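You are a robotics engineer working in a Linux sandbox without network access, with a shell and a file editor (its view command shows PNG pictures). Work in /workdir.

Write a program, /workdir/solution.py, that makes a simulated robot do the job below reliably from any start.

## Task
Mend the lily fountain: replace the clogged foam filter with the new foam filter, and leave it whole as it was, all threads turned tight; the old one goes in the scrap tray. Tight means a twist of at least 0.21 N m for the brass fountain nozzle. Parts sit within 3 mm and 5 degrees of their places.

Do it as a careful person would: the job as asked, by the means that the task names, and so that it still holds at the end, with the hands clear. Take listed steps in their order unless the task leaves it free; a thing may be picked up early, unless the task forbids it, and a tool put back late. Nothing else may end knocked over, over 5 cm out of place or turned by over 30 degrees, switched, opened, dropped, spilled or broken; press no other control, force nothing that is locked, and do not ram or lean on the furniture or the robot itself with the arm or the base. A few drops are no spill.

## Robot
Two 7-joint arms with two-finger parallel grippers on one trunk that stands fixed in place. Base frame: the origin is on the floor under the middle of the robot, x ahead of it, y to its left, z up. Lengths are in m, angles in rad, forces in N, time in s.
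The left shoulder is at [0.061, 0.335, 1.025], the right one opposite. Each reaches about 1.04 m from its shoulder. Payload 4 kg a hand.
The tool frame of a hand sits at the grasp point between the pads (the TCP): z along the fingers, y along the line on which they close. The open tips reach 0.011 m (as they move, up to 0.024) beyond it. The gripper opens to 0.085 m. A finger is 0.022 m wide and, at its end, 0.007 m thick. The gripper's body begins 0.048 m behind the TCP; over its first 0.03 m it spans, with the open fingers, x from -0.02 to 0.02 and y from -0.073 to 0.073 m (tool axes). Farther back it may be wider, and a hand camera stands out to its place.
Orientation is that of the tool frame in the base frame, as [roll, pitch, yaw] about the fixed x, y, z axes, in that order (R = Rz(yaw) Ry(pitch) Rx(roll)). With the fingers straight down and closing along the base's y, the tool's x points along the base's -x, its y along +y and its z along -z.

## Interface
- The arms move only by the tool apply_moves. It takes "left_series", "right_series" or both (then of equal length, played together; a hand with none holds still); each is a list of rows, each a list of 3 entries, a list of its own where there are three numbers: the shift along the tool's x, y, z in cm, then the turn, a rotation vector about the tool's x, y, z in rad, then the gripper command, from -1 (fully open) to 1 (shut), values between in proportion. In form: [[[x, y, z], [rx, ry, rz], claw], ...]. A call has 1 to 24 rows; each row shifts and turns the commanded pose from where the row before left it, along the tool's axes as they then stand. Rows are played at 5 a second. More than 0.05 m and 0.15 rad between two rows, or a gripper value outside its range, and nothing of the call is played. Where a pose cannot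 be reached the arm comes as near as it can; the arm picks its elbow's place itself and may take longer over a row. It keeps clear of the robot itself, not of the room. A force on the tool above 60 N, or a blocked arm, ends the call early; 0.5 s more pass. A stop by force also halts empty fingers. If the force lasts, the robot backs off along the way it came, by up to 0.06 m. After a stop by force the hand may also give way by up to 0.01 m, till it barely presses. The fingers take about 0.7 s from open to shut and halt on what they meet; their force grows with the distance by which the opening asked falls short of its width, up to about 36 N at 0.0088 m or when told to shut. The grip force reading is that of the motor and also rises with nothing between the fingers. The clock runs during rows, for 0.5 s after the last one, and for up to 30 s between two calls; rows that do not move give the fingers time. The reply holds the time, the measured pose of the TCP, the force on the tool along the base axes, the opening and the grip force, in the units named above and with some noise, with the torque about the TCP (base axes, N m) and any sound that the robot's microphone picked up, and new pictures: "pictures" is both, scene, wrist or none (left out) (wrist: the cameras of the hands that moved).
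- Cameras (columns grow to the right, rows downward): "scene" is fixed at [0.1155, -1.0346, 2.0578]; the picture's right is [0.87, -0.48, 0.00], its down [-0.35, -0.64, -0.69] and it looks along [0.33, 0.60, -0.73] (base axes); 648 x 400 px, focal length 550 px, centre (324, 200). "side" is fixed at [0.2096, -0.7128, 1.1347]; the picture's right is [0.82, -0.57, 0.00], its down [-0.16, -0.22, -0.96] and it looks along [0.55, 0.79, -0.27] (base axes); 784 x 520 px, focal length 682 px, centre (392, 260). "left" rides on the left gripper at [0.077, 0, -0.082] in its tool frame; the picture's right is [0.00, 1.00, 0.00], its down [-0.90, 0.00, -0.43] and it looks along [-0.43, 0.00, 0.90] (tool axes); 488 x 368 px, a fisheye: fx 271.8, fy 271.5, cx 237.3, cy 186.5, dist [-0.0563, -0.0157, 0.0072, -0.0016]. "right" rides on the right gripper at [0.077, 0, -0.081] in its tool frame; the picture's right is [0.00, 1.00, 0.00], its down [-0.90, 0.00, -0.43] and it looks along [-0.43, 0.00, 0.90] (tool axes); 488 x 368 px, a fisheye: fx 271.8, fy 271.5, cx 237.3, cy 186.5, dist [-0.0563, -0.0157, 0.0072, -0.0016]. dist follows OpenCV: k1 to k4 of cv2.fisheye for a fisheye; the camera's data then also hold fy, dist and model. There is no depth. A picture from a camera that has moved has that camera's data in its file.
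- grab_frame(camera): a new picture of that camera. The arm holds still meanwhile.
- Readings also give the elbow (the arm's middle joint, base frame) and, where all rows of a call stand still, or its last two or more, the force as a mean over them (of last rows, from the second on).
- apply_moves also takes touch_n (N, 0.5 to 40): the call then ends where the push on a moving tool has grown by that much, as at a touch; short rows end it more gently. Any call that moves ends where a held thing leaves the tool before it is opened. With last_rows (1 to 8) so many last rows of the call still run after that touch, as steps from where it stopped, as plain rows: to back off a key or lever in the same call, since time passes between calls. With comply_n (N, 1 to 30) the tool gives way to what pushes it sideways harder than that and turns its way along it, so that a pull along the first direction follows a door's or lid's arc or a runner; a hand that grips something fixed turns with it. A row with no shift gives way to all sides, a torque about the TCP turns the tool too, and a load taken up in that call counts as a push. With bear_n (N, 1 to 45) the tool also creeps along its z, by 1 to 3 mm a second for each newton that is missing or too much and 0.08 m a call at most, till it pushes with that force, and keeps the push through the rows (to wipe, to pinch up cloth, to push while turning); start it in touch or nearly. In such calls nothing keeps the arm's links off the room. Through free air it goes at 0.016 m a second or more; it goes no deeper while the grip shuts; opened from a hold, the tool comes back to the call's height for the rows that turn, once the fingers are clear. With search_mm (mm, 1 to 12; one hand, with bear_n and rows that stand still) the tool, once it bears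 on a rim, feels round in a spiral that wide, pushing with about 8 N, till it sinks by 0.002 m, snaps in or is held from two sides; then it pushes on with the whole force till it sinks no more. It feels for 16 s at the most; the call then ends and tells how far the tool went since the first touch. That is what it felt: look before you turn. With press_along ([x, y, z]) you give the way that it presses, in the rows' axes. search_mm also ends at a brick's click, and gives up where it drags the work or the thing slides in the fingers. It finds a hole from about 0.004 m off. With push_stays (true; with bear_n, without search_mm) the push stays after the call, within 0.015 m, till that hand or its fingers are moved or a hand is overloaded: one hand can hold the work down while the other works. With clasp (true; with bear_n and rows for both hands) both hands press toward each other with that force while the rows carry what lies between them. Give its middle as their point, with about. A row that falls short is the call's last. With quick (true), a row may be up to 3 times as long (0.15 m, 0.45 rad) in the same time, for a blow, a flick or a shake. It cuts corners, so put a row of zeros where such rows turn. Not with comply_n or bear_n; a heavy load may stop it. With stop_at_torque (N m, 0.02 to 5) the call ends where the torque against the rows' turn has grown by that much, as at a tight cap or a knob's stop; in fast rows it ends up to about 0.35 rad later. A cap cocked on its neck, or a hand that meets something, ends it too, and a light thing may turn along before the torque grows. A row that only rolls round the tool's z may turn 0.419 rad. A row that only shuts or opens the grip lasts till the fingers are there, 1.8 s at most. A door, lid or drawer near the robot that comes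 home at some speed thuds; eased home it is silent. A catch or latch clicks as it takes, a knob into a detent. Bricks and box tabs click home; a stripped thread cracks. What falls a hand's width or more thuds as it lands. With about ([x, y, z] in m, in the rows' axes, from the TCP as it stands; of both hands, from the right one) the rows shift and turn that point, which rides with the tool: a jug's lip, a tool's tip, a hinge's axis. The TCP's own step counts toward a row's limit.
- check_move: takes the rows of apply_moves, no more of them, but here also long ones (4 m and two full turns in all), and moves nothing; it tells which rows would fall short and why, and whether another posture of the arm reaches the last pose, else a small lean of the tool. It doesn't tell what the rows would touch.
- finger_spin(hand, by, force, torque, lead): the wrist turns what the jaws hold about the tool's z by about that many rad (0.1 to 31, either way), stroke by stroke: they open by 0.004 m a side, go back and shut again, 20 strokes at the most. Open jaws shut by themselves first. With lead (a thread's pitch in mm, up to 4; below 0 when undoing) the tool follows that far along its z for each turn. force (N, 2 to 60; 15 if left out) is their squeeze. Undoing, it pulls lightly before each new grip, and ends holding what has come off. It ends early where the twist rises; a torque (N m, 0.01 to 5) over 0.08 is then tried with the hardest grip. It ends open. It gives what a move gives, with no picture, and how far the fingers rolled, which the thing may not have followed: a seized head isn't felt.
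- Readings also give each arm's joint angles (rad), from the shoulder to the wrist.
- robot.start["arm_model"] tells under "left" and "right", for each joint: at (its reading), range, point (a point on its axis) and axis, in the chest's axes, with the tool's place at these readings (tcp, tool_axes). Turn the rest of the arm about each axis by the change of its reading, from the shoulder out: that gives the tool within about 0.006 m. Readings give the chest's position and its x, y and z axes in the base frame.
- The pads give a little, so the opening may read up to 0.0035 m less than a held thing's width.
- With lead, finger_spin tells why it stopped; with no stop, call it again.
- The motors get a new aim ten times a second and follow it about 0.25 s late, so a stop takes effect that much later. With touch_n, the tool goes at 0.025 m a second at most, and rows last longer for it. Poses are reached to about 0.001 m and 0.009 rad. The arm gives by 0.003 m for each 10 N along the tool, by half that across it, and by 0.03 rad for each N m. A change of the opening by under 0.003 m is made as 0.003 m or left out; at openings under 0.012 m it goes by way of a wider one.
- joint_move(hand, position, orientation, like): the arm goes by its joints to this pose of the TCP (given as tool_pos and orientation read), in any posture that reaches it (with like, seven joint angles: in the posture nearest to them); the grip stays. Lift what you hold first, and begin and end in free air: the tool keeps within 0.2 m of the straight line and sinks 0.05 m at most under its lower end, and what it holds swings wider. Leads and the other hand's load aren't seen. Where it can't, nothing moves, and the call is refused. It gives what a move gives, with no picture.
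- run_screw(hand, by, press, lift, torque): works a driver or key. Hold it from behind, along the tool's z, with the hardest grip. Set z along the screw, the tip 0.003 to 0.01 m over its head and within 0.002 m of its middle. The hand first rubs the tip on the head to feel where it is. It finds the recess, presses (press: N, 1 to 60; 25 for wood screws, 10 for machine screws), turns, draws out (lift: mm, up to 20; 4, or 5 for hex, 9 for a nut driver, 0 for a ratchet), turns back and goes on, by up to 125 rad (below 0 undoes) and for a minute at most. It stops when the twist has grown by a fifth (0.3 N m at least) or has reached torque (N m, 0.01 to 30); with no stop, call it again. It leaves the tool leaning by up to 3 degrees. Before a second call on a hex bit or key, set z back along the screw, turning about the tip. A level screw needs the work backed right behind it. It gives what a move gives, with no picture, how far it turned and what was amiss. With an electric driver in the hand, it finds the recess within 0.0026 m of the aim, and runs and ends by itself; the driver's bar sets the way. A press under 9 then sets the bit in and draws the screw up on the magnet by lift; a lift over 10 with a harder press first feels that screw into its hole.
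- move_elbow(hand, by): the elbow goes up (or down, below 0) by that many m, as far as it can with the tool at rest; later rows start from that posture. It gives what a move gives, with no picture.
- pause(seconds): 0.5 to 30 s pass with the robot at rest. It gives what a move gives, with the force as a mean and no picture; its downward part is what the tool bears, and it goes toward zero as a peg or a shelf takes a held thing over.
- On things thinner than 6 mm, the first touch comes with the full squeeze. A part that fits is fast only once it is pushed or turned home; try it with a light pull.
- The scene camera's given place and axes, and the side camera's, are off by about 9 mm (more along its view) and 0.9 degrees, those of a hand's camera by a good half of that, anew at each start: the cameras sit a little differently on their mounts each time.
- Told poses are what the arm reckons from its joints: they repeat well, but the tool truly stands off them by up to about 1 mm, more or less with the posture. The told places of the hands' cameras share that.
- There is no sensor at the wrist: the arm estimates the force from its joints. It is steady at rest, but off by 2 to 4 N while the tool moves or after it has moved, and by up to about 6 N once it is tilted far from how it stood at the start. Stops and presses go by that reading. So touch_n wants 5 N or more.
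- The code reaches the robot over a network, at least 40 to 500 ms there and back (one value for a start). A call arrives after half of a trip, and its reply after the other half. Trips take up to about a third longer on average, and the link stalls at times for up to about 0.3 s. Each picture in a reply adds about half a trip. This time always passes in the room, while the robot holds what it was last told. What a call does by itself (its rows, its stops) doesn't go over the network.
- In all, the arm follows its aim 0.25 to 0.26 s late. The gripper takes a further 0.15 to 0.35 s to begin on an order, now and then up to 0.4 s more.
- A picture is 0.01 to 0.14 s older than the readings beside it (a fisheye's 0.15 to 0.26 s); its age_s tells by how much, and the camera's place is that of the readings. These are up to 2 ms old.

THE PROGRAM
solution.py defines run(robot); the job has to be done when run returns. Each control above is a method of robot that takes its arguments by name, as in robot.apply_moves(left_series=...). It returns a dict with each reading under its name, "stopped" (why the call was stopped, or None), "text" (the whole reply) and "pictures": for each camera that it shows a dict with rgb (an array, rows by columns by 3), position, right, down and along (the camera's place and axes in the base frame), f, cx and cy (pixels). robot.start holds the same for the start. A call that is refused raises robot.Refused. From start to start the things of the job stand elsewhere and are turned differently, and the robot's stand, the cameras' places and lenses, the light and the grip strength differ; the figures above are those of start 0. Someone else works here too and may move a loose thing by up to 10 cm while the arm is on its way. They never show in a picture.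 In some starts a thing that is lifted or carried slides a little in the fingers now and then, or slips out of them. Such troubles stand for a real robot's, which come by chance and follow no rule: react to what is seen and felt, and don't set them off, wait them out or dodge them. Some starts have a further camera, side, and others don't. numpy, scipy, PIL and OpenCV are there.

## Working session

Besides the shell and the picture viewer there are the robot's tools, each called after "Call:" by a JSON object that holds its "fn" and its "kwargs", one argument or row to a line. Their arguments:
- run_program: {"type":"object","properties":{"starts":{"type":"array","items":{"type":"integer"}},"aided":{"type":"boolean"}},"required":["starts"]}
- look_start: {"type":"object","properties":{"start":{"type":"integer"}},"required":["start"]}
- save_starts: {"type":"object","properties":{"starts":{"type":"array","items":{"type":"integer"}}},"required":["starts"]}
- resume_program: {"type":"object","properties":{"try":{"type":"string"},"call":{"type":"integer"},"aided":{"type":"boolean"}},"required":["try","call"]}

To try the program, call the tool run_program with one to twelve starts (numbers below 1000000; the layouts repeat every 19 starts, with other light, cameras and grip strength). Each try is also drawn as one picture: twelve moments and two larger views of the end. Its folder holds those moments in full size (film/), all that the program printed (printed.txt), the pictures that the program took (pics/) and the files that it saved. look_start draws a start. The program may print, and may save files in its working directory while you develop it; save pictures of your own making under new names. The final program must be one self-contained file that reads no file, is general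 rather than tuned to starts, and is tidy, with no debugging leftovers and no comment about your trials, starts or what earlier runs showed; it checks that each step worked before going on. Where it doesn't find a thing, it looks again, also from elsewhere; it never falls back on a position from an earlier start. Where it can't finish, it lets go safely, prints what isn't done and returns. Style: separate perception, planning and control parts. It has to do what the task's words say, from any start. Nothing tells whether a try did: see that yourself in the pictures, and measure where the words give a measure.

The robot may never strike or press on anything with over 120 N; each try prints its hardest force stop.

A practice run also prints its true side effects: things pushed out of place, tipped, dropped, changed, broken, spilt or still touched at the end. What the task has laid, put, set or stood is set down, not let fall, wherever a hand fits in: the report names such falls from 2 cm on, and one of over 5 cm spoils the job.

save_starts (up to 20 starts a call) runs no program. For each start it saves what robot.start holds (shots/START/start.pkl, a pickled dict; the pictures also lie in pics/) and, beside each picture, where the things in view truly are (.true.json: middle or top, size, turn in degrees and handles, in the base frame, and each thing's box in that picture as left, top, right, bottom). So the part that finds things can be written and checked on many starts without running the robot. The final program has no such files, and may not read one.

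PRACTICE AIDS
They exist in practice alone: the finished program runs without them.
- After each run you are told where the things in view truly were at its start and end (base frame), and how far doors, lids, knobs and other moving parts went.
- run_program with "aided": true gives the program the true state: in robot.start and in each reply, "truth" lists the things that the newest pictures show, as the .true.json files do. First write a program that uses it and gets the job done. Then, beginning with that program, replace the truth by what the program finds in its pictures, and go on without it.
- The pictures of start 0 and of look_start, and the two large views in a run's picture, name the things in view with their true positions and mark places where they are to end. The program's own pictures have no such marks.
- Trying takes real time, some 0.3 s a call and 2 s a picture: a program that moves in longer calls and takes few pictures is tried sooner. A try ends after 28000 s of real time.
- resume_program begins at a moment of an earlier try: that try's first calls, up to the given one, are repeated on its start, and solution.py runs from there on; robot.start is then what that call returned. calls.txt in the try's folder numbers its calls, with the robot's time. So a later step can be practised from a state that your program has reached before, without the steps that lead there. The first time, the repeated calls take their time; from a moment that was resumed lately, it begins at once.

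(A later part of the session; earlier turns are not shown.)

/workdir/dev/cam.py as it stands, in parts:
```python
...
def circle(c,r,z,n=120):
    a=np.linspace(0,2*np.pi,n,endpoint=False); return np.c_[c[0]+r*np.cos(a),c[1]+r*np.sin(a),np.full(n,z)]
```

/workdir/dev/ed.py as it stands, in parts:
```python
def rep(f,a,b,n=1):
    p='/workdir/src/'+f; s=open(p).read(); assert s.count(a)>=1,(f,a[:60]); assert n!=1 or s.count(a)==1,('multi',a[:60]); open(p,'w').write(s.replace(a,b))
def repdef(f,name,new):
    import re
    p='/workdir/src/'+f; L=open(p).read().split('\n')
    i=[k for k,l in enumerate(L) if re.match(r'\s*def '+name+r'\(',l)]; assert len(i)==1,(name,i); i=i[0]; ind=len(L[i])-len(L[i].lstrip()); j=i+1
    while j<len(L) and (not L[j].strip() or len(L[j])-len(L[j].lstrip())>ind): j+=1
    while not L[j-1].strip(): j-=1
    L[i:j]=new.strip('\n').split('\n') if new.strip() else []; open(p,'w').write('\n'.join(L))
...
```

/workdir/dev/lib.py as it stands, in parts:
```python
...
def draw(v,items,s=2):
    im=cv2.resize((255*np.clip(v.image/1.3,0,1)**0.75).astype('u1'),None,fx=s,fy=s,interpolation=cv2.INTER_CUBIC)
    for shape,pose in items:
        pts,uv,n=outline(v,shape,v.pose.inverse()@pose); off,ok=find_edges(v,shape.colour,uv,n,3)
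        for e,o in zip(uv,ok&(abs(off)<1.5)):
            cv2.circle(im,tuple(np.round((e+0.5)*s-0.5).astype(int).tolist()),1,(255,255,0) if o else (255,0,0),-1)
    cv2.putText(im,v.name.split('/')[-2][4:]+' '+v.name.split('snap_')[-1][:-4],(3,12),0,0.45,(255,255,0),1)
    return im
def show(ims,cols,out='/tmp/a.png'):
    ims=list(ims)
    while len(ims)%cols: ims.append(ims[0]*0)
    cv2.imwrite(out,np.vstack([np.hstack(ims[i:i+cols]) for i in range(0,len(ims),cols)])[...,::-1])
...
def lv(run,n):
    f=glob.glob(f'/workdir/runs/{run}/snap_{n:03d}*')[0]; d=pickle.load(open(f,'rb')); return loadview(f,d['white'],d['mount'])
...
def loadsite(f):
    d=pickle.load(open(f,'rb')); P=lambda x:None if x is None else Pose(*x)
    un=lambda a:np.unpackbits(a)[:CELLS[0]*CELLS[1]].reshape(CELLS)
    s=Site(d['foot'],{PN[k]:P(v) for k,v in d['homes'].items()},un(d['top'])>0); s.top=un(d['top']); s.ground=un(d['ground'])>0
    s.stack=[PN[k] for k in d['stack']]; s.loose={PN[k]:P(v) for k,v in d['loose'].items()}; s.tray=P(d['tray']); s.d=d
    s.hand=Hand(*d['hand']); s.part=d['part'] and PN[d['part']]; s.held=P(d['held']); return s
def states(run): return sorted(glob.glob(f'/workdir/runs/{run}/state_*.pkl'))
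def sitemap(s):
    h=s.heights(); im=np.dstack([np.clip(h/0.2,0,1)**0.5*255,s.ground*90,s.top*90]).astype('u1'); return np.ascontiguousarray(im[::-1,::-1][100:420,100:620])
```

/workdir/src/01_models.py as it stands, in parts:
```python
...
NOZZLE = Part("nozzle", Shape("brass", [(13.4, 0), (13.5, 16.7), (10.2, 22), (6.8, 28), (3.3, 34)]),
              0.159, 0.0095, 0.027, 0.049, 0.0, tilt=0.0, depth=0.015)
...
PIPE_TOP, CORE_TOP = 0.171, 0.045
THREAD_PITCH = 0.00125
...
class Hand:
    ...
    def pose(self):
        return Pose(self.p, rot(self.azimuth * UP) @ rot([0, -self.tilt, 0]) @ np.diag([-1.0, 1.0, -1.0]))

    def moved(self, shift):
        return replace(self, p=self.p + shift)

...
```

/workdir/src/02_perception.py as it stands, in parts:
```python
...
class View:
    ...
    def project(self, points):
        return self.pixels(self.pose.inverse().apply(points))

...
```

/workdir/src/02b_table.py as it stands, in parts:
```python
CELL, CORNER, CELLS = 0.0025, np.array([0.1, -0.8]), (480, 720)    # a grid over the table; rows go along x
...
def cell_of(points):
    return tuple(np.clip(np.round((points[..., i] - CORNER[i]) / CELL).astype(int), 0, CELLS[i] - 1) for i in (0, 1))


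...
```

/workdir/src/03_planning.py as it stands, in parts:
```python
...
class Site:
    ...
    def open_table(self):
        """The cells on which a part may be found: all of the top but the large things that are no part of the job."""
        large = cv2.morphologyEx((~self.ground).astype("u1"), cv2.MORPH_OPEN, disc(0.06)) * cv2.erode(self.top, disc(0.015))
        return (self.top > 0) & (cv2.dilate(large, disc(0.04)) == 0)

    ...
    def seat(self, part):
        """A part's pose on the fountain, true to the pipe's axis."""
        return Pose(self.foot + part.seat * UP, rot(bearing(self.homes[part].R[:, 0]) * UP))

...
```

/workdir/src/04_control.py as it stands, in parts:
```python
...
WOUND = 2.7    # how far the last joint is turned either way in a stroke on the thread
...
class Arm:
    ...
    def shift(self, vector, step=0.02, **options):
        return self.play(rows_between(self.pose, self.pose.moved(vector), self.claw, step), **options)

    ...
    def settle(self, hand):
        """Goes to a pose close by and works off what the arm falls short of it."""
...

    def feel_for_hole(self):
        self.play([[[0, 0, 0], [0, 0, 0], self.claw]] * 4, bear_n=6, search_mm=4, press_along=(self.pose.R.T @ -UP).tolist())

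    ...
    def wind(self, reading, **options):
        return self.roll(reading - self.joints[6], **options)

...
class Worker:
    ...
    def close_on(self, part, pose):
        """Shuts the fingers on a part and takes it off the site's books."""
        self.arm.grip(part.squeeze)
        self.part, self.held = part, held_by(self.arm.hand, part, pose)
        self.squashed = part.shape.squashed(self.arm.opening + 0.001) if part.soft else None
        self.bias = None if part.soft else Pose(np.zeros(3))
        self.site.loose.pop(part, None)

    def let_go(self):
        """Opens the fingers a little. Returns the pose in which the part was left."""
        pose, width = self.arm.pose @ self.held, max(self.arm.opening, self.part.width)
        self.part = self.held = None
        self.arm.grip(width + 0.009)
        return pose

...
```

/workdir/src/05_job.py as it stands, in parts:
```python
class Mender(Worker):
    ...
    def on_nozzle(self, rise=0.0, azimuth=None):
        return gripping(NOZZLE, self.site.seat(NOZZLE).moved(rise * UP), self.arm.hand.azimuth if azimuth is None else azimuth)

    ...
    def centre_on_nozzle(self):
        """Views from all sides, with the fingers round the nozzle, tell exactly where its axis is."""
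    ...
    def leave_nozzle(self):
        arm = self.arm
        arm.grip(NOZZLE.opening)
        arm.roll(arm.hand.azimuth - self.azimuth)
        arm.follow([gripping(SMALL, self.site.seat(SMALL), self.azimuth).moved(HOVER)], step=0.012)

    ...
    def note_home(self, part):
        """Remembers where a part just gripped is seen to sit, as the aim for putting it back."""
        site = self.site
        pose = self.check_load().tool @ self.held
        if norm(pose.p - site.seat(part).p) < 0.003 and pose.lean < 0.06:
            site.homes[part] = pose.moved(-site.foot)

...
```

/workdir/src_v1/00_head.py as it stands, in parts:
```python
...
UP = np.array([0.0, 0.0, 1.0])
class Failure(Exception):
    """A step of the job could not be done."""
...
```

```bash
cd /workdir; cat src/03_planning.py; cat dev/wrap.py dev/ed.py dev/lib.py lg.sh mk.sh dev/drops.json
```

```text
# ----------------------------------------------------------------------------------- planning

HOVER = 0.06 * UP
CLUTTER_HEIGHT = 0.25    # taken for whatever stands on the table and is no part of the job
USUAL_SWING = 0.45       # of the hand from the outward azimuth: it keeps the wrist clear of its limits
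# Ways to look at a thing: the hand's swing, and the ray from the camera to the thing in the tool frame.
STRAIGHT_ON = (USUAL_SWING, (-0.2, 0, 1))
ALL_ROUND = [(USUAL_SWING, (-0.25, -0.45, 1)), (USUAL_SWING, (-0.25, 0.45, 1)), (USUAL_SWING, (0.05, 0, 1)), (2.8, (-0.25, 0, 1))]


class Site:
    """What is known of the table and the things on it."""

    def __init__(self, foot, homes, bare):
        self.foot = foot                # the middle of the basin's underside
        self.homes = homes              # each part's pose on the fountain, from the foot
        self.stack = list(FOUND)        # the parts on the pipe
        self.loose = {}                 # the poses of the parts lying about; None where it isn't known
        self.tray = None
        self.top = np.zeros(CELLS, "u1")
        cv2.fillConvexPoly(self.top, cv2.convexHull(cv2.findNonZero(bare.astype("u1"))), 1)
        self.ground = bare.copy()       # the cells on which the job's things may stand
        self.explain(foot, BASIN.radius)

    @property
    def table(self):
        return self.foot[2]

    def explain(self, middle, radius):
        """Marks the table under a known thing and its shadow as ground."""
        self.ground |= (distances(middle) < radius + 0.035) & (self.top > 0)

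    def open_table(self):
        """The cells on which a part may be found: all of the top but the large things that are no part of the job."""
        large = cv2.morphologyEx((~self.ground).astype("u1"), cv2.MORPH_OPEN, disc(0.06)) * cv2.erode(self.top, disc(0.015))
        return (self.top > 0) & (cv2.dilate(large, disc(0.04)) == 0)

    def home(self, part):
        return self.homes[part].moved(self.foot)

    def seat(self, part):
        """A part's pose on the fountain, true to the pipe's axis."""
        return Pose(self.foot + part.seat * UP, rot(bearing(self.homes[part].R[:, 0]) * UP))

    def in_tray(self, part):
        pose = self.loose.get(part)
        if pose is None or self.tray is None:
            return False
        points = self.tray.inverse().apply(pose.apply(part.shape.points))
        return (abs(points[:, :2]) < np.array(TRAY[:2]) / 2).all() and points[:, 2].min() < TRAY_FLOOR + 0.005

    def stands(self, part):
        """Whether a loose part stands upright on the table itself."""
        pose = self.loose[part]
        return pose is not None and pose.lean < 0.1 and abs(pose.p[2] - self.table) < 0.004

    def record(self, part, pose):
        """Books a part where it has been seen."""
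        if norm(pose.p - self.foot - part.seat * UP) < (0.008 if part is NOZZLE else 0.004) and pose.lean < 0.12:
            self.loose.pop(part, None)
            self.stack.append(part)
        elif pose.lean < 0.15 and abs(pose.p[2] - self.table) < 0.005:
            self.loose[part] = Pose(flat(pose.p) + self.table * UP, rot(bearing(pose.R[:, 0]) * UP))
            self.explain(pose.p, part.shape.radius)
        else:
            self.loose[part] = pose

    def lose(self, part):
        """Books a part's place as unknown."""
        self.stack = [other for other in self.stack if other is not part]
        self.loose[part] = None

    def heights(self, without=None):
        """The height over the table of what stands on each cell."""
        def outline_of(points):
            return cv2.convexHull(np.c_[cell_of(points)[::-1]].astype("i4"))

        heights = CLUTTER_HEIGHT * cv2.morphologyEx(self.top * ~self.ground, cv2.MORPH_OPEN, disc(0.02))
        if self.tray is not None:
            rim = outline_of(self.tray.apply(np.array([(x / 2, y / 2, 0) for x in (-1, 1) for y in (-1, 1)]) * TRAY))
            layer = cv2.polylines(cv2.fillConvexPoly(np.zeros(CELLS), rim, TRAY_FLOOR), [rim], True, TRAY[2])
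            heights = np.maximum(heights, layer)
        parts = {**self.loose, **{part: self.home(part) for part in self.stack}}
        things = [(part.shape, pose) for part, pose in parts.items() if pose is not None and part is not without]
        for shape, pose in [(BASIN, Pose(self.foot)), *things]:
            if shape.hollow is not None and pose.lean < 0.2:
                layers = [np.interp(distances(pose.p), *shape.hollow, right=-1) + pose.p[2] - self.table]
            else:
                layers = [cv2.fillConvexPoly(np.zeros(CELLS), outline_of(points), points[:, 2].max() - self.table)
                          for points in map(pose.apply, shape.pieces)]
            heights = np.max([heights, *layers], axis=0)
        return heights.astype("f4")

    def relief(self, margin, without=None):
        """The heights in the base frame, with everything widened by a margin."""
        return cv2.dilate(self.heights(without), disc(margin)) + self.table


@lru_cache
def hand_points(opening):
    """Points all over the hand's surface, in the tool frame."""
    points = []
    for low, high in [*finger_boxes(opening), *HAND_BODY]:
        lattice = np.array(list(itertools.product(*(np.linspace(a, b, 2 + int(abs(b - a) / 0.009)) for a, b in zip(low, high)))))
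        points.append(lattice[((lattice == low) | (lattice == high)).any(1)])
    return np.vstack(points)


def loaded_points(part, held):
    return np.vstack([hand_points(part.width), held.apply(part.shape.points)])


def gap(relief, hand, points):
    """How far the lowest of these points on the hand is over the relief."""
    points = hand.pose.apply(points)
    return (points[:, 2] - relief[cell_of(points)]).min()


def wrist_of(hand):
    return hand.p - WRIST_TO_TCP * hand.pose.R[:, 2] - SHOULDER


def ceiling(hand):
    """The greatest height at which the stretched arm holds the hand like this."""
    wrist = wrist_of(hand)
    return hand.p[2] - wrist[2] + math.sqrt(max(0.733 ** 2 - norm(flat(wrist)) ** 2, 0))


def reachable(hand, spare=1.0):
    """Whether the arm holds this pose with room to spare at its joints; with spare 0, whether it just does."""
    wrist = wrist_of(hand)
    distance, swing = norm(wrist), hand.azimuth - outward(hand.p)
    most_swing = 4.4 if abs(hand.tilt) > 0.3 else 6.2
    if not (0.27 + 0.02 * spare < distance < 0.734 - 0.012 * spare and -0.2 + 0.3 * spare < swing < most_swing - 0.4 * spare):
        return False
    line = wrist / distance
    rise = (UP - line * line[2]) / norm(UP - line * line[2])
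    along = (UPPER_ARM ** 2 + distance ** 2 - FOREARM ** 2) / (2 * distance)
    elbow = along * line + math.sqrt(UPPER_ARM ** 2 - along ** 2) * rise
    bend = math.acos(np.clip((wrist - elbow) @ hand.pose.R[:, 2] / FOREARM, -1, 1))
    return bend < 2.0 - 0.3 * spare and norm(flat(elbow)) > 0.06 * spare and flat(elbow) @ wrist > 0


def workable(hand, relief, points):
    """Whether the hand can come straight down to this pose."""
    return reachable(hand) and reachable(hand.moved(HOVER)) and gap(relief, hand, points) > 0.001


def route(site, start, goal, points, clearance):
    """A low way between two poses: up, across over whatever is between them, and down. None if out of reach.

    Where the arm can't lift the hand high enough on the direct line, the hand swings first or last,
    or goes round by the robot's side.
    """
    wide, narrow = site.relief(clearance), site.relief(0.003)
    between = start.toward(goal, 0.5)
    for stations in ([], [replace(start, azimuth=goal.azimuth)], [replace(goal, azimuth=start.azimuth)],
                     [between.moved(-0.15 * heading(outward(between.p)))]):
        line = [start]
        for a, b in zip([start, *stations], [*stations, goal]):
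            count = 1 + int(max(norm(b.p - a.p) / 0.02, abs(b.azimuth - a.azimuth) / 0.1, abs(b.tilt - a.tilt) / 0.1))
            line += [a.toward(b, (k + 1) / count) for k in range(count)]
        heights = ndimage.maximum_filter1d([hand.p[2] + clearance - gap(wide, hand, points) for hand in line], 3)
        heights = np.minimum(np.maximum.accumulate(heights), np.maximum.accumulate(heights[::-1])[::-1])
        way = [hand.moved((min(max(height, hand.p[2]), ceiling(hand)) - hand.p[2]) * UP) for hand, height in zip(line, heights)]
        if all(gap(narrow, hand, points) >= 0 and reachable(hand, 0.0) for hand in way[1:-1]):
            return [*way, goal]
    return None


def straightened(way):
    """The way without the poses that lie close to the straight line between their neighbours."""
    first, last = way[0], way[-1]
    if len(way) < 3:
        return way
    line = last.p - first.p
    offsets = [norm(hand.p - first.p - line * np.clip((hand.p - first.p) @ line / (line @ line + 1e-12), 0, 1)) for hand in way]
    if max(offsets) < 0.002 and abs(last.azimuth - first.azimuth) + abs(last.tilt - first.tilt) < 0.25:
        return [first, last]
    k = int(np.argmax(offsets)) if max(offsets) >= 0.002 else len(way) // 2
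    return straightened(way[:k + 1])[:-1] + straightened(way[k:])


def swings(point, most=4.0):
    """Azimuths for the hand at a point, the most comfortable first."""
    return sorted(outward(point) + np.arange(0.2, most, 0.25), key=lambda a: abs(a - outward(point) - USUAL_SWING))


def gripping(part, pose, azimuth, tilt=None, hold=None, depth=None):
    """The hand that holds a part across its axis; by default in the grip with which it goes onto the pipe."""
    hand = Hand(pose.on_axis(hold or part.hold), azimuth, part.tilt if tilt is None else tilt)
    return hand.moved(-(depth or part.depth) * hand.pose.R[:, 2])


def held_by(hand, part, pose):
    """A part's pose in the tool frame once the flat pads have shut on it and pressed it into line."""
    held = hand.pose.inverse() @ pose
    axis = held.R[:, 2]
    wanted = axis * ((0, 1, 0) if by_ends(held) else (1, 0, 1))
    middle = held.on_axis(part.shape.height / 2 if by_ends(held) else part.hold)
    turn = Rotation.align_vectors([wanted / norm(wanted)], [axis])[0].as_rotvec()
    held = held.turned(turn, middle).moved([0, -middle[1], 0])
    if part.shape.lobed or by_ends(held):
        return held
    return Pose(held.p, np.c_[np.cross([0, 1, 0], held.R[:, 2]), [0, 1, 0], held.R[:, 2]])


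def by_ends(held):
    return abs(held.R[1, 2]) > 0.7


def upright_tilt(held):
    """The hand's tilt at which the held part is upright."""
    return math.atan2(-held.R[0, 2], -held.R[2, 2])


def fit_for_pipe(part, held):
    """Whether a part is held well enough to go onto the pipe."""
    return not by_ends(held) and abs(upright_tilt(held) - part.tilt) < 0.12 and norm(held.on_axis(part.hold) - part.depth * UP) < 0.006


def placing(part, held, spot, azimuth, tilt):
    """The hand that rests the held part on a spot."""
    hand = Hand(np.zeros(3), azimuth, tilt)
    pose = hand.pose @ held
    return hand.moved(spot - flat(pose.on_axis(part.shape.height / 2)) - hand.pose.apply(loaded_points(part, held))[:, 2].min() * UP)


def working_grip(site, part):
    """The hand that takes a standing part in the grip for the pipe, or None."""
    if not site.stands(part):
        return None
    relief, pose = site.relief(0.005, part), site.loose[part]
    hands = (gripping(part, pose, azimuth) for azimuth in swings(pose.p))
    return next((hand for hand in hands if workable(hand, relief, hand_points(part.opening))), None)


def any_grips(site, part, pose):
    """All ways to take a part as it lies, the most upright hands first. A nozzle that lies can be taken by its ends."""
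    relief, along = site.relief(0.003, part), bearing(pose.R[:, 2])
    own = pose.apply(part.shape.points[np.hypot(*part.shape.points[:, :2].T) > part.opening / 2])
    boxes = np.sort(np.vstack([finger_boxes(part.opening), HAND_BODY]), axis=1)
    holds = [(part.hold, part.depth), (part.hold + 0.005, 0.017), (part.hold, 0.017)]
    azimuths = swings(pose.p, 5.8) if pose.lean < 0.2 else [along + k * math.pi for k in range(-1, 4)]
    kinds = [list(itertools.product(azimuths, holds))]
    if part is NOZZLE and abs(pose.lean - math.pi / 2) < 0.6:
        kinds.append([(azimuth + math.pi / 2, (part.shape.height / 2, depth)) for azimuth in azimuths for depth in (0.012, 0.017)])
    for kind, tilt in itertools.product(kinds, sorted(np.arange(-0.91, 0.8, 0.13), key=abs)):
        for azimuth, (hold, depth) in kind:
            hand = gripping(part, pose, azimuth, tilt, hold, depth)
            if workable(hand, relief, hand_points(part.opening)) and workable(hand, relief, hand_points(part.width)):
                inside = hand.pose.inverse().apply(own)[:, None]
                if not ((inside > boxes[:, 0]) & (inside < boxes[:, 1])).all(2).any():
                    yield hand


def can_rest(part, held, tilt):
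    """Whether the held part gets down to the table at this tilt before the hand does, or all but."""
    pose = placing(part, held, np.zeros(3), 0.0, tilt).pose @ held
    return abs(tilt) < 0.95 and pose.apply(part.shape.points)[:, 2].min() < 0.0025


def can_stand(part, held):
    return not by_ends(held) and can_rest(part, held, upright_tilt(held))


def resting_tilt(part, held):
    """The hand's tilt for setting the held part down: standing if the grip allows it, else lying."""
    if by_ends(held):
        return 0.0
    tilt = upright_tilt(held)
    return tilt if can_stand(part, held) else tilt - math.copysign(math.pi / 2, tilt)


def righting_grip(site, part, pose):
    """A grip from which a part can be stood upright, or None."""
    return next((hand for hand in any_grips(site, part, pose) if can_stand(part, held_by(hand, part, pose))), None)


def rescue_grip(site, part):
    """A grip from which a part can be stood upright, else one from which it can be laid down better, or None."""
    pose = site.loose[part]
    grips = ((hand, held_by(hand, part, pose)) for hand in any_grips(site, part, pose) if not part.shape.lobed)
    return righting_grip(site, part, pose) or next((hand for hand, held in grips if can_rest(part, held, resting_tilt(part, held))), None)


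def free_spots(site, part):
    """Spots on the table with room for a part, out of the way of the hand's later work."""
    free = (site.ground & (site.heights(part) == 0)).astype("u1")
    later = [gripping(OLD, site.home(OLD), outward(site.foot) + USUAL_SWING)]
    if site.tray is not None and not site.in_tray(OLD):
        later.append(gripping(OLD, site.tray, outward(site.tray.p) + USUAL_SWING))
    if NEW in site.loose and part is not NEW:
        later.append(working_grip(site, NEW))
    for hand in filter(None, later):
        points = hand.pose.apply(hand_points(OLD.opening))
        free[cell_of(points[points[:, 2] < site.table + part.shape.height + 0.015])] = 0
    room = cv2.distanceTransform(free, cv2.DIST_L2, 5) * CELL
    return grid_points(site.table)[::8, ::8][room[::8, ::8] > max(part.shape.radius + 0.025, 0.05)]


def resting_place(site, part, held, start):
    """The hand that sets the held part down near by, where it can be taken again. None if there is no room.

    The part is stood upright if the grip allows it, and else laid so that a next grip does.
    """
    upright, tilt = can_stand(part, held), resting_tilt(part, held)
    relief, load = site.relief(0.012, part), loaded_points(part, held)
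    steep = abs(tilt) < 0.3

    def effort(choice):
        spot, azimuth = choice
        awkward = 0.01 * abs(azimuth - start.azimuth) if steep else 0.1 * abs(azimuth - outward(spot) - USUAL_SWING)
        return norm(flat(spot - start.p)) + norm(spot - site.foot) + awkward

    for spot, azimuth in sorted(((spot, a) for spot in free_spots(site, part) for a in swings(spot, 5.8)), key=effort):
        hand = placing(part, held, spot, azimuth, tilt)
        if not workable(hand, relief, hand_points(part.opening)):
            continue
        pose = hand.pose @ held
        if upright:
            again = any(workable(gripping(part, pose, a), relief, hand_points(part.opening)) for a in swings(spot, 1.0))
        else:
            again = abs(wrap(bearing(-pose.R[:, 2]) - outward(spot) - USUAL_SWING)) < 0.3 and righting_grip(site, part, pose)
        if again and route(site, start, hand.moved(0.015 * UP), load, 0.015):
            return hand
    return None


def viewpoint(site, target, distance, sight, points):
    """A hand that has the target in a given sight, from as steeply as can be, or None."""
    relief, (swing, ray) = site.relief(0.02), sight
    for tilt, stretch in itertools.product((0.1, 0.3, 0.5, 0.75), (1.0, 1.3)):
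        hand = Hand(target, outward(target) + swing, tilt)
        hand = hand.moved(-hand.pose.R @ (CAMERA + stretch * distance * np.array(ray) / norm(ray)))
        if reachable(hand) and gap(relief, hand, points) > 0.02:
            return hand
    return None



# ======================= DEV ONLY =======================
import pickle as _pk, sys as _sys, traceback as _tb, time as _time
np.set_printoptions(precision=1,suppress=True,linewidth=200)
_L=None; _T={}; _N=[0,0]; _M=[None]
_KEY={SMALL:'small lily',LARGE:'large lily',COVER:'pump cover',OLD:'clogged',NEW:'new foam',NOZZLE:'nozzle'}
def log(*a): print(*a,file=_L,flush=True)
def _tr(part):
    t=next((t for k,t in _T.items() if _KEY[part] in k),None); return t
def _err(part,pose):
    t=_tr(part)
    if t is None or pose is None: return ''
    return f"err {(pose.on_axis(part.shape.height/2)-t['centre'])*1000} lean {math.degrees(pose.lean):.0f}/{t['tilt']}"
class _Robot:
    def __init__(s,r): s.r=r; s.start=r.start; s.Refused=r.Refused
    def __getattr__(s,name):
        def call(**kw):
            _N[1]+=1; rep=getattr(s.r,name)(**kw); fr=[f.name for f in _tb.extract_stack()[-7:-1] if f.name not in('play','<genexpr>','call','w','note')]
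            for t in rep.get('truth') or []: _T[t['name']]=t
            if name=='grab_frame':
                _N[0]+=1; m=_M[0]
                _pk.dump(dict(pic=rep['pictures']['left'],rep={k:v for k,v in m.arm.reading.items() if k not in('pictures','text','truth')},truth=rep.get('truth'),mount=m.mount,white=m.white),open(f'snap_{_N[0]:03d}_{fr[-2]}_left.pkl','wb')); log(f'   snap {_N[0]} {fr[-2]}')
            elif name!='pause':
                o={k:(len(v) if 'series' in k else v) for k,v in kw.items() if k not in('press_along','hand','like','position','orientation')}; h=[l for l in rep['text'].split('\n') if 'heard' in l]
                log(f"#{_N[1]} {rep['time_s']:.0f}s {'>'.join(fr[-2:])}",*o.values(),rep['left_tool_pos'],'F',rep['left_contact_force'],'w',rep['left_gripper_width'],rep['left_grip_force'],'q',np.array(rep['left_joint angles']),(rep['stopped'] or '')[:150].replace('(left hand)',''),*h)
            return rep
        return call
def _hook(cls,name,after):
    f=getattr(cls,name)
    def w(self,*a,**k):
        try: r=f(self,*a,**k)
        except Exception as e: log(f'  !{name} {e!r}'); raise
        s=after(self,r,*a)
        if s is not None: log(f'  ={name}',s)
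        return r
    setattr(cls,name,w)
def _fe(m): 
    t=_T.get('fountain basin'); return '' if t is None else (m-np.array(t['centre'])+0.0855*UP)*1000
_hook(Worker,'calibrate',lambda s,r,*a:f'mount {s.mount*1000} foot {r[0]*1000} {_fe(r[0])} sup {r[2]:.2f}')
_hook(Worker,'check_load',lambda s,r:f'{s.part.name} held {s.held.p*1000} tilt {upright_tilt(s.held):.2f} {_err(s.part,r.tool@s.held)}')
_hook(Worker,'still_there',lambda s,r,p:f'{p.name} {r} {_err(p,s.site.loose[p])}')
_hook(Site,'record',lambda s,r,p,q:f'{p.name} {q.p*1000} {_err(p,q)}')
_hook(Worker,'inspect',lambda s,r,p,q:f'{p.name} {r is not None} guess {_err(p,q)} final {_err(p,r)}')
_hook(Worker,'fountain_stayed',lambda s,r,v:f'{r} {_fe(s.site.foot)}')
_hook(Worker,'locate_tray',lambda s,r:f"{s.site.tray.p*1000} {(s.site.tray.p-_T['scrap']['top'])*1000 if 'scrap' in _T else ''}")
_hook(Mender,'nozzle_rise',lambda s,r:f"{r if r is None else round(r*1000,1)} {(_tr(NOZZLE) or {}).get('centre')} {(_tr(NOZZLE) or {}).get('yaw')}")
_hook(Mender,'holds_twist',lambda s,r:r)
def _pp(p): return None if p is None else (p.p,p.R)
def _dump(s,f):
    t=s.site
    _pk.dump(dict(foot=t.foot,homes={k.name:_pp(v) for k,v in t.homes.items()},stack=[p.name for p in t.stack],loose={k.name:_pp(v) for k,v in t.loose.items()},tray=_pp(t.tray),top=np.packbits(t.top>0),ground=np.packbits(t.ground),mount=s.mount,white=s.white,part=s.part and s.part.name,held=_pp(s.held),bias=_pp(s.bias),claw=s.arm.claw,tight=s.tight,hand=(s.arm.hand.p,s.arm.hand.azimuth,s.arm.hand.tilt),opening=s.arm.opening),open(f,'wb'))
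_hook(Mender,'survey',lambda s,r:_dump(s,f'state_{_N[1]:03d}.pkl'))
def _state(s,r):
    _dump(s,f'state_{_N[1]:03d}.pkl')
    return f"STEP call {_N[1]} hold {s.part and s.part.name} stack {[p.name[:5] for p in s.site.stack]} loose { {p.name[:5]:None if q is None else (q.p*1000).round().tolist() for p,q in s.site.loose.items()} }"
_hook(Mender,'step',_state)
for _n in ('fit','find_part'):
    def _mk(f,_n=_n):
        def w(*a,**k):
            r=f(*a,**k); c=_tb.extract_stack()[-2].name
            if c[0]!='<' and c not in('find_part','find_basin','fit_lobes'): log(f'     {_n} in {c}:', [((q.p*1000).round().tolist(),round(q.lean,2),round(float(u),2)) for q,u in r[:3]] if _n=='find_part' else f'sup {r[1]:.2f} d {(r[0].p-a[2].p)*1000}')
            return r
        return w
    globals()[_n]=_mk(globals()[_n])
_init=Mender.__init__
def _i(s,r): _init(s,r); _M[0]=s
Mender.__init__=_i
# deliberate drops, to practise the recovery
import os as _os, json as _json
_K=_os.getcwd().split('start')[-1].split('_')[0]
_D=_json.load(open('/workdir/dev/drops.json')).get(_K)
if _D:
    _travel=Worker.travel
    def _t(s,goal):
        if _D.get('done') or s.part is None or not s.part.name.startswith(_D['part']): return _travel(s,goal)
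        _D['done']=1; h=s.arm.hand; a=outward(s.site.foot)+_D['angle']; part=s.part
        g=h.moved(flat(s.site.foot+_D['r']*heading(a)-(h.pose@s.held).p)); g=g.moved((0.015-gap(s.site.relief(0.015),g,s.body()))*UP)
        _travel(s,g); log('DROP',_D); s.arm.grip(part.opening+0.01); s.arm.wait(1.0); raise Lost
    Worker.travel=_t
    _step=Mender.step
    def _s(s):
        if _D.get('done') and _D.get('stop',1) and not s.part and all(s.site.stands(p) or s.site.in_tray(p) for p in s.site.loose): log('RECOVERED'); print('RECOVERED'); return False
        return _step(s)
    Mender.step=_s
_run=run
def run(robot):
    global _L
    _L=open('log.txt','w'); t=_time.time()
    for x in robot.start.get('truth') or []: _T[x['name']]=x
    try: _run(_Robot(robot))
    except Exception: _tb.print_exc(file=_L); _L.flush(); print(_tb.format_exc()[-600:])
    log('real',_time.time()-t)
def rep(f,a,b,n=1):
    p='/workdir/src/'+f; s=open(p).read(); assert s.count(a)>=1,(f,a[:60]); assert n!=1 or s.count(a)==1,('multi',a[:60]); open(p,'w').write(s.replace(a,b))
def repdef(f,name,new):
    import re
    p='/workdir/src/'+f; L=open(p).read().split('\n')
    i=[k for k,l in enumerate(L) if re.match(r'\s*def '+name+r'\(',l)]; assert len(i)==1,(name,i); i=i[0]; ind=len(L[i])-len(L[i].lstrip()); j=i+1
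    while j<len(L) and (not L[j].strip() or len(L[j])-len(L[j].lstrip())>ind): j+=1
    while not L[j-1].strip(): j-=1
    L[i:j]=new.strip('\n').split('\n') if new.strip() else []; open(p,'w').write('\n'.join(L))
M,P,T,PL,C,J='01_models.py','02_perception.py','02b_table.py','03_planning.py','04_control.py','05_job.py'
import pickle,glob,time,sys
for _f in sorted(glob.glob('/workdir/src/0[0-3]*.py')): exec(compile(open(_f).read(),_f,'exec'))
KEY={SMALL:'small lily',LARGE:'large lily',COVER:'pump cover',OLD:'clogged',NEW:'new foam',NOZZLE:'nozzle','basin':'basin','tray':'scrap'}
BY={'small':SMALL,'large':LARGE,'cover':COVER,'old':OLD,'new':NEW,'nozzle':NOZZLE}
def loadview(f,white=None,mount=np.zeros(6)):
    d=pickle.load(open(f,'rb')); r=d['rep']
    if white is None: white=table_white(d['pic']['rgb'])
    v=View(d['pic'],Pose(np.array(r['left_tool_pos']),Rotation.from_euler('xyz',r['left_orientation']).as_matrix()),r['left_gripper_width'],white,mount)
    v.truth={k:t for k in KEY for t in d['truth'] or [] if KEY[k] in t['name']}; v.name=f; v.white=white; return v
def tpose(v,k):
    t=v.truth[k]; return Pose(np.array(t['centre'])-(0.171 if k=='basin' else k.shape.height)/2*UP,rot(UP*math.radians(t['yaw'])))
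def draw(v,items,s=2):
    im=cv2.resize((255*np.clip(v.image/1.3,0,1)**0.75).astype('u1'),None,fx=s,fy=s,interpolation=cv2.INTER_CUBIC)
    for shape,pose in items:
        pts,uv,n=outline(v,shape,v.pose.inverse()@pose); off,ok=find_edges(v,shape.colour,uv,n,3)
        for e,o in zip(uv,ok&(abs(off)<1.5)):
            cv2.circle(im,tuple(np.round((e+0.5)*s-0.5).astype(int).tolist()),1,(255,255,0) if o else (255,0,0),-1)
    cv2.putText(im,v.name.split('/')[-2][4:]+' '+v.name.split('snap_')[-1][:-4],(3,12),0,0.45,(255,255,0),1)
    return im
def show(ims,cols,out='/tmp/a.png'):
    ims=list(ims)
    while len(ims)%cols: ims.append(ims[0]*0)
    cv2.imwrite(out,np.vstack([np.hstack(ims[i:i+cols]) for i in range(0,len(ims),cols)])[...,::-1])
RUNS=sorted(glob.glob('/workdir/runs/008*')+glob.glob('/workdir/runs/009*'))
np.set_printoptions(precision=1,suppress=True,linewidth=200)
def lv(run,n):
    f=glob.glob(f'/workdir/runs/{run}/snap_{n:03d}*')[0]; d=pickle.load(open(f,'rb')); return loadview(f,d['white'],d['mount'])
def tfull(v,p):
    t=v.truth[p]; return Pose(np.array(t['centre'])-p.shape.height/2*UP,rot(UP*math.radians(t['yaw'])))
PN={p.name:p for p in (NEW,*FOUND)}
def loadsite(f):
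    d=pickle.load(open(f,'rb')); P=lambda x:None if x is None else Pose(*x)
    un=lambda a:np.unpackbits(a)[:CELLS[0]*CELLS[1]].reshape(CELLS)
    s=Site(d['foot'],{PN[k]:P(v) for k,v in d['homes'].items()},un(d['top'])>0); s.top=un(d['top']); s.ground=un(d['ground'])>0
    s.stack=[PN[k] for k in d['stack']]; s.loose={PN[k]:P(v) for k,v in d['loose'].items()}; s.tray=P(d['tray']); s.d=d
    s.hand=Hand(*d['hand']); s.part=d['part'] and PN[d['part']]; s.held=P(d['held']); return s
def states(run): return sorted(glob.glob(f'/workdir/runs/{run}/state_*.pkl'))
def sitemap(s):
    h=s.heights(); im=np.dstack([np.clip(h/0.2,0,1)**0.5*255,s.ground*90,s.top*90]).astype('u1'); return np.ascontiguousarray(im[::-1,::-1][100:420,100:620])
#!/bin/bash
# lg.sh run from to
sed -n "$2,$3p" runs/$1*/log.txt | grep -v 'settle>\|>grip\|fountain_stayed\|  snap' | sed 's/ q \[[^]]*\]//; s/stopped in row//; s/the force on the tool changed.*/TOUCH/; s/; the command.*//; s/ loose {.*//' | cut -c1-${4:-160}
#!/bin/bash
# mk.sh [extra dev files...]: builds solution.py from src (plus dev-only additions)
cd /workdir; cat src/0*.py "$@" > solution.py; python3 -c "import ast;ast.parse(open('solution.py').read())" && wc -l solution.py; python3 -m pyflakes solution.py 2>/dev/null | head
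{"8":{"part":"nozzle","r":0.056,"angle":1.57},"4":{"part":"nozzle","r":0.03,"angle":2.2},"5":{"part":"nozzle","r":0.086,"angle":1.2},"11":{"part":"small","r":0.08,"angle":1.5}}
```

```bash
cd /workdir; for s in 6 9 0; do echo == $s; grep -n 'unscrew' runs/014_start$s/log.txt | grep -v 'settle>\|>grip\|snap' | sed 's/ q \[[^]]*\]//' | cut -c1-190 | head -24; done
```

```text
== 6
39:#41 69s unscrew>shift 4 7 [0.7202, 0.1048, 0.9233] F [0.2, 0.9, 0.4] w 0.0276 36.9 stopped in row 4 : the force on the tool changed by as much as was asked; the commanded pose now lies on
40:#42 70s unscrew>shift 1 [0.7202, 0.1048, 0.9233] F [1.6, 0.5, 0.6] w 0.0276 37.0 
46:#48 86s unscrew>shift 4 7 [0.7202, 0.1048, 0.9237] F [2.4, 3.2, -6.6] w 0.0276 36.5 
47:#49 87s unscrew>shift 3 [0.7202, 0.1047, 0.9238] F [6.3, 1.1, -11.7] w 0.0276 36.9 
== 9
40:#42 66s unscrew>shift 4 7 [0.6917, 0.1005, 0.9231] F [0.8, 1.2, 2.5] w 0.0276 48.7 stopped in row 4 : the force on the tool changed by as much as was asked; the commanded pose now lies on
41:#43 67s unscrew>shift 1 [0.6917, 0.1005, 0.9231] F [1.4, 2.2, 2.5] w 0.0276 49.5 
51:#53 85s unscrew>shift 4 7 [0.6916, 0.1007, 0.9244] F [1.6, 4.0, 2.9] w 0.0276 48.7 stopped in row 4 : the force on the tool changed by as much as was asked; the commanded pose now lies on
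52:#54 86s unscrew>shift 1 [0.6916, 0.1007, 0.9244] F [1.8, 4.0, 2.9] w 0.0276 48.1 
57:#59 101s unscrew>shift 4 7 [0.6913, 0.1009, 0.9261] F [4.9, 2.9, -3.7] w 0.0276 48.6 
58:#60 102s unscrew>shift 3 [0.6904, 0.1015, 0.9263] F [5.0, 4.5, -11.1] w 0.0276 48.6 
== 0
41:#43 68s unscrew>shift 4 7 [0.6239, -0.029, 0.9233] F [-1.2, -0.7, -0.8] w 0.0275 35.6 stopped in row 4 : the force on the tool changed by as much as was asked; the commanded pose now lies
42:#44 69s unscrew>shift 1 [0.6239, -0.029, 0.9233] F [-1.4, -2.0, -0.7] w 0.0275 35.6 
52:#54 89s unscrew>shift 4 7 [0.6237, -0.0284, 0.9243] F [-0.9, 0.2, -0.7] w 0.0275 36.2 stopped in row 4 : the force on the tool changed by as much as was asked; the commanded pose now lies
53:#55 90s unscrew>shift 1 [0.6237, -0.0284, 0.9243] F [-3.2, 1.6, -0.8] w 0.0275 35.7 
58:#60 105s unscrew>shift 4 7 [0.6241, -0.0287, 0.9255] F [-1.2, 0.9, -1.9] w 0.0275 35.8 stopped in row 4 : the force on the tool changed by as much as was asked; the commanded pose now lie
59:#61 106s unscrew>shift 1 [0.6241, -0.0287, 0.9255] F [-1.0, 0.3, -0.7] w 0.0275 35.7 
64:#66 120s unscrew>shift 4 7 [0.6244, -0.029, 0.9323] F [0.4, 0.1, -0.8] w 0.0275 36.2 
65:#67 121s unscrew>shift 2 [0.624, -0.0292, 0.941] F [0.2, -0.9, -2.9] w 0.0275 35.7 
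```

```bash
cd /workdir; sed -n 40,56p runs/014_start6/log.txt | cut -c1-260; echo; sed -n 54,66p runs/014_start9/log.txt | cut -c1-260; ls runs/014_start9 | grep -v 'snap\|state'; sed -n 56,62p runs/014_start9/calls.txt | cut -c1-400
```

```text
#42 70s unscrew>shift 1 [0.7202, 0.1048, 0.9233] F [1.6, 0.5, 0.6] w 0.0276 37.0 q [ 0.4  1.2  0.4  0.3 -0.4  1.7 -2.6] 
#43 71s let_go>grip 1 [0.7202, 0.1048, 0.9234] F [0.8, 0.7, 0.4] w 0.0367 0.0 q [ 0.4  1.2  0.4  0.3 -0.4  1.7 -2.6] 
#44 77s wind>roll 13 [0.7205, 0.1048, 0.924] F [-1.3, 1.8, -0.3] w 0.0367 0.0 q [ 0.3  1.2 -0.5  0.3  0.5  1.7  2.6] 
#45 78s creep>follow 1 12 [0.7201, 0.1045, 0.9235] F [-1.3, 2.0, -0.2] w 0.0367 0.0 q [ 0.3  1.2 -0.5  0.3  0.5  1.7  2.6] 
#46 79s close_on>grip 1 [0.7198, 0.1044, 0.9227] F [0.2, 1.3, 0.4] w 0.0276 37.0 q [ 0.3  1.2 -0.5  0.3  0.5  1.7  2.6] 
#47 85s wind>roll 13 [0.7201, 0.1049, 0.9237] F [1.9, 3.8, -0.5] w 0.0276 36.6 q [ 0.4  1.2  0.5  0.3 -0.4  1.7 -2.6] 
#48 86s unscrew>shift 4 7 [0.7202, 0.1048, 0.9237] F [2.4, 3.2, -6.6] w 0.0276 36.5 q [ 0.4  1.2  0.5  0.3 -0.4  1.7 -2.6] 
#49 87s unscrew>shift 3 [0.7202, 0.1047, 0.9238] F [6.3, 1.1, -11.7] w 0.0276 36.9 q [ 0.4  1.2  0.5  0.1 -0.4  1.8 -2.6] 
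  =step STEP call 49 hold nozzle stack ['clogg', 'pump ', 'large', 'small'] loose {'new f': [692.0, 277.0, 739.0]}
#50 91s travel>follow 20 [0.6378, 0.155, 0.9314] F [-6.1, 8.4, -0.3] w 0.0 29.5 q [ 0.6  0.7  0.5  1.2 -0.4  1.2 -2.3] stopped in row 16 : the force on the tool passed its limit at 77 N (the readings are from after the stop); the commanded pose is now the me
#51 94s unwind>follow 10 [0.491, 0.1968, 1.0797] F [1.0, 0.0, -0.6] w 0.0 29.2 q [ 0.7  0.3  0.6  1.5 -0.2  1.4 -2.3] 
#52 109s travel>unwind [0.46, 0.1198, 1.0898] F [1.8, 2.8, -0.9] w 0.0 29.9 q [ 0.2  0.3 -0.5  1.4  0.2  1.4  2.5] 
#53 114s travel>follow 24 [0.5104, 0.1453, 0.9589] F [0.5, 0.7, -0.1] w 0.0 29.8 q [ 0.4  0.5 -0.   1.4  0.   1.2  0.5] 
#54 120s travel>follow 24 [0.5591, 0.1699, 0.8307] F [-14.4, 1.8, 15.9] w 0.0 29.8 q [ 0.6  0.7  0.5  1.6 -0.5  0.9 -1.4] 
#55 122s travel>follow 8 [0.5745, 0.178, 0.8112] F [-3.4, 2.7, 3.5] w 0.0 29.8 q [ 0.7  0.8  0.7  1.6 -0.6  0.9 -2. ] stopped in row 8 : the force on the tool passed its limit at 73 N (the readings are from after the stop); the commanded pose is now the mea
#56 125s unwind>follow 11 [0.497, 0.2034, 1.0897] F [0.3, -0.2, -0.8] w 0.0 30.0 q [ 0.8  0.4  0.9  1.3 -0.3  1.5 -2.2] 
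#57 139s travel>unwind [0.4603, 0.1202, 1.0901] F [0.6, 0.8, 0.4] w 0.0 29.5 q [ 0.2  0.3 -0.5  1.4  0.2  1.4  2.5] 

#56 92s wind>roll 13 [0.691, 0.0998, 0.9248] F [0.0, 2.5, 1.0] w 0.0363 0.0 q [ 0.2  1.1 -0.8  0.6  0.7  1.6  2.3] 
#57 94s close_on>grip 1 [0.6909, 0.0996, 0.9252] F [0.4, 1.6, 2.2] w 0.0276 48.8 q [ 0.2  1.1 -0.8  0.6  0.7  1.6  2.3] 
#58 100s wind>roll 13 [0.6913, 0.1009, 0.9261] F [3.3, 3.4, 2.5] w 0.0276 49.2 q [ 0.5  1.   0.6  0.6 -0.5  1.6 -2.3] 
#59 101s unscrew>shift 4 7 [0.6913, 0.1009, 0.9261] F [4.9, 2.9, -3.7] w 0.0276 48.6 q [ 0.5  1.   0.6  0.6 -0.5  1.6 -2.3] 
#60 102s unscrew>shift 3 [0.6904, 0.1015, 0.9263] F [5.0, 4.5, -11.1] w 0.0276 48.6 q [ 0.5  1.1  0.6  0.6 -0.5  1.6 -2.3] 
  =step STEP call 60 hold nozzle stack ['clogg', 'pump ', 'large', 'small'] loose {'new f': [581.0, 310.0, 740.0]}
#61 106s travel>follow 20 [0.7544, 0.1862, 0.9013] F [-2.9, 0.6, 4.4] w 0.0 35.0 q [ 0.3  1.1  0.5  0.5 -0.5  1.5 -1.8] stopped in row 17 : the force on the tool passed its limit at 98 N (the readings are from after the stop); the commanded pose is now the me
#62 110s unwind>follow 10 [0.5014, 0.2445, 1.0898] F [1.1, 2.0, 1.7] w 0.0 35.9 q [ 0.5  0.3  0.6  1.3 -0.2  1.5 -1.7] 
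#63 122s travel>unwind [0.4601, 0.1202, 1.0898] F [0.2, 2.3, 2.2] w 0.0 35.2 q [ 0.1  0.3 -0.5  1.4  0.2  1.4  2.5] 
#64 128s travel>follow 24 [0.6018, 0.176, 0.9442] F [1.7, 0.8, 1.9] w 0.0 35.0 q [0.3 0.7 0.  1.2 0.  1.3 0.6] 
#65 133s travel>follow 24 [0.7401, 0.2352, 0.8165] F [-2.8, 7.4, 13.9] w 0.0 35.4 q [ 0.3  1.1  0.4  0.7 -0.4  1.3 -1.3] 
#66 134s travel>follow 4 [0.7622, 0.2363, 0.8064] F [-18.5, 3.1, 33.0] w 0.0 35.8 q [ 0.2  1.2  0.5  0.5 -0.5  1.4 -1.6] 
#67 139s unwind>follow 13 [0.5087, 0.2523, 1.0683] F [1.6, 1.4, -0.3] w 0.0 35.3 q [ 0.6  0.4  0.6  1.4 -0.2  1.5 -1.6] 
calls.txt
film
film.png
log.txt
pics
printed.txt
solution.py
56 92.3 s apply_moves
57 94.4 s apply_moves
58 99.7 s apply_moves
59 101.1 s apply_moves
60 102.3 s apply_moves
61 106.4 s apply_moves
62 109.6 s apply_moves
```

```bash
cd /workdir; cat > /tmp/e1.py <<'E'
exec(open('dev/ed.py').read())
rep(C,'''    def feel_for_hole(self):''','''    def lift(self, height, force, step=0.004):
        """Goes straight up to this height of the TCP. Returns False where something holds it back."""
        self.shift((height - self.pose.p[2]) * UP, step, touch_n=force)
        return self.pose.p[2] > height - 0.002

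    def feel_for_hole(self):''')
repdef(J,'unscrew','''
    def clear_height(self):
        """The height of the TCP at which the held part is just off the pipe."""
        return self.arm.pose.p[2] + self.site.table + PIPE_TOP + 0.008 - (self.arm.pose @ self.held).p[2]

    def unscrew(self):
        """Turns the nozzle back stroke by stroke till a light pull lifts it, and takes it off the pipe."""
        site, arm = self.site, self.arm
        self.centre_on_nozzle()
        self.tight = False
        for stroke in range(10):
            self.close_on(NOZZLE, site.seat(NOZZLE).moved((arm.pose.p[2] - self.on_nozzle().p[2]) * UP))
            if stroke == 0:
                self.note_home(NOZZLE)
            arm.wind(-WOUND, lead=THREAD_PITCH)
            low = arm.pose.p[2]
            if arm.lift(low + 0.006, 7, 0.002) and arm.lift(self.clear_height(), 12):
                site.stack.pop()
                return
            arm.shift((low - arm.pose.p[2]) * UP)
            self.let_go()
            arm.wind(WOUND)
            arm.settle(self.on_nozzle(min(0.001 * (stroke + 1), 0.004)))
        self.leave_nozzle()
        raise Failure("the nozzle doesn't come off")
''')
E
python3 /tmp/e1.py; grep -h 'slide_off>shift' runs/014*/log.txt | sed 's/ q \[[^]]*\]//' | awk '{print $4,$9,$10,$11}' | tr '\n' ';' | cut -c1-1500; echo; grep -n 'DROP' runs/014_start8/log.txt runs/014_start5/log.txt; n=$(grep -n DROP runs/014_start8/log.txt | cut -d: -f1); sed -n "$n,\$p" runs/014_start8/log.txt | grep 'find_part\|inspect\|snap\|STEP\|!' | cut -c1-170 | head -40
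```

```text
5 [-1.6, 0.7, -0.6];8 [-1.0, 0.3, -0.7];12 [-1.0, 0.3, 0.0];12 [-1.4, 1.8, 0.2];12 [-1.9, -1.1, 0.5];5 [0.9, 0.5, -2.3];8 [0.1, 1.3, -2.6];12 [0.3, 0.8, -2.3];12 [-0.5, 1.5, -2.2];5 [0.1, -1.1, -5.0];5 [0.5, -0.1, 0.0];8 [0.1, -1.2, -0.7];12 [-0.6, -0.6, -0.8];12 [-0.1, 0.0, 1.2];5 [0.9, 0.2, -1.1];8 [2.5, -0.7, -4.6];12 [0.7, 0.4, -1.9];12 [0.6, 0.4, -2.1];5 [-1.2, -1.3, 0.0];8 [-0.2, -1.7, -1.0];12 [-0.5, -2.7, 0.0];12 [-1.2, -2.3, 1.4];5 [2.3, -2.0, 0.7];8 [3.2, -1.8, -1.4];12 [1.7, -1.2, 1.5];5 [0.4, 0.4, -0.8];8 [-0.9, 0.4, -0.6];8 [0.0, 0.5, -0.3];12 [0.3, 0.2, 1.2];12 [0.1, 0.7, 1.0];5 [1.9, -0.3, 0.4];8 [1.3, -2.0, -0.3];12 [0.2, -2.2, -1.1];12 [0.5, 0.4, -0.3];

runs/014_start8/log.txt:69:DROP {'part': 'nozzle', 'r': 0.056, 'angle': 1.57, 'done': 1}
runs/014_start5/log.txt:78:DROP {'part': 'nozzle', 'r': 0.086, 'angle': 1.2, 'done': 1}
  !step Lost()
   snap 12 look_past_load
   snap 13 look_past_load
   snap 14 look_past_load
     find_part in search: [([647.0, 250.0, 742.0], 0.65, 0.29), ([506.0, 111.0, 894.0], 1.22, 0.18), ([621.0, 105.0, 740.0], 0.39, 0.16)]
   snap 15 look_past_load
   snap 16 look_past_load
   snap 17 look_past_load
   snap 18 look_past_load
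     find_part in inspect: []
  =inspect nozzle False guess err [-146.9 -169.5    3.2] lean 37/124 final 
   snap 19 look_past_load
   snap 20 look_past_load
   snap 21 look_past_load
   snap 22 look_past_load
     find_part in search: [([464.0, 192.0, 735.0], 0.08, 0.22), ([646.0, 246.0, 739.0], 0.09, 0.18), ([638.0, -18.0, 755.0], 1.47, 0.19)]
   snap 23 look_past_load
   snap 24 look_past_load
   snap 25 look_past_load
   snap 26 look_past_load
     find_part in inspect: []
  =inspect nozzle False guess err [-321.5 -222.3   -0.2] lean 5/124 final 
   snap 27 reach_over_pipe
   snap 28 check_load
   snap 29 check_load
  =step STEP call 135 hold small dish stack ['clogg', 'pump ', 'large'] loose {'new f': [591.0, 412.0, 740.0], 'nozzl': None}
   snap 30 check_load
   snap 31 set_down
  =step STEP call 144 hold None stack ['clogg', 'pump ', 'large'] loose {'new f': [591.0, 412.0, 740.0], 'nozzl': None, 'small': [637.0, -39.0, 739.0]}
   snap 32 look_past_load
   snap 33 look_past_load
   snap 34 look_past_load
     find_part in search: [([558.0, 121.0, 899.0], 2.13, 0.21), ([589.0, 99.0, 748.0], 1.12, 0.17), ([607.0, -4.0, 748.0], 1.66, 0.12)]
   snap 35 look_past_load
   snap 36 look_past_load
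   snap 37 look_past_load
   snap 38 look_past_load
     find_part in inspect: [([516.0, 114.0, 882.0], 0.65, 0.21), ([576.0, 161.0, 757.0], 1.42, 0.15), ([497.0, 128.0, 754.0], 1.55, 0.1)]
  =inspect nozzle False guess err [-241.3 -296.6  137.5] lean 122/124 final 
   snap 39 look_past_load
```

```bash
cd /workdir; cat > /tmp/v.py <<'E'
exec(open('dev/lib.py').read())
vs=[lv('014_start8',n) for n in (12,13,14)]
s=loadsite(states('014_start8')[1])
t=np.array([0.786,0.413,0.752])
ims=[]
for v in vs:
    im=draw(v,[],1); uv=v.project(t); cv2.circle(im,tuple(uv.astype(int).tolist()),12,(255,0,0),1); ims.append(im)
m=sitemap(s); o=s.open_table()[::-1,::-1][100:420,100:620]; m[...,0]=np.maximum(m[...,0],(~o)*80)
c=cell_of(t); cv2.circle(m,(CELLS[1]-1-int(c[1])-100,CELLS[0]-1-int(c[0])-100),5,(255,255,255),1)
ims.append(cv2.resize(m,(488,368)))
show(ims,2); print(s.open_table()[c], s.top[c], [v.truth.get(NOZZLE,{}).get('centre') for v in vs])
E
python3 /tmp/v.py
```

```text
False 1 [[0.786, 0.413, 0.752], [0.786, 0.413, 0.752], [0.786, 0.413, 0.752]]
```

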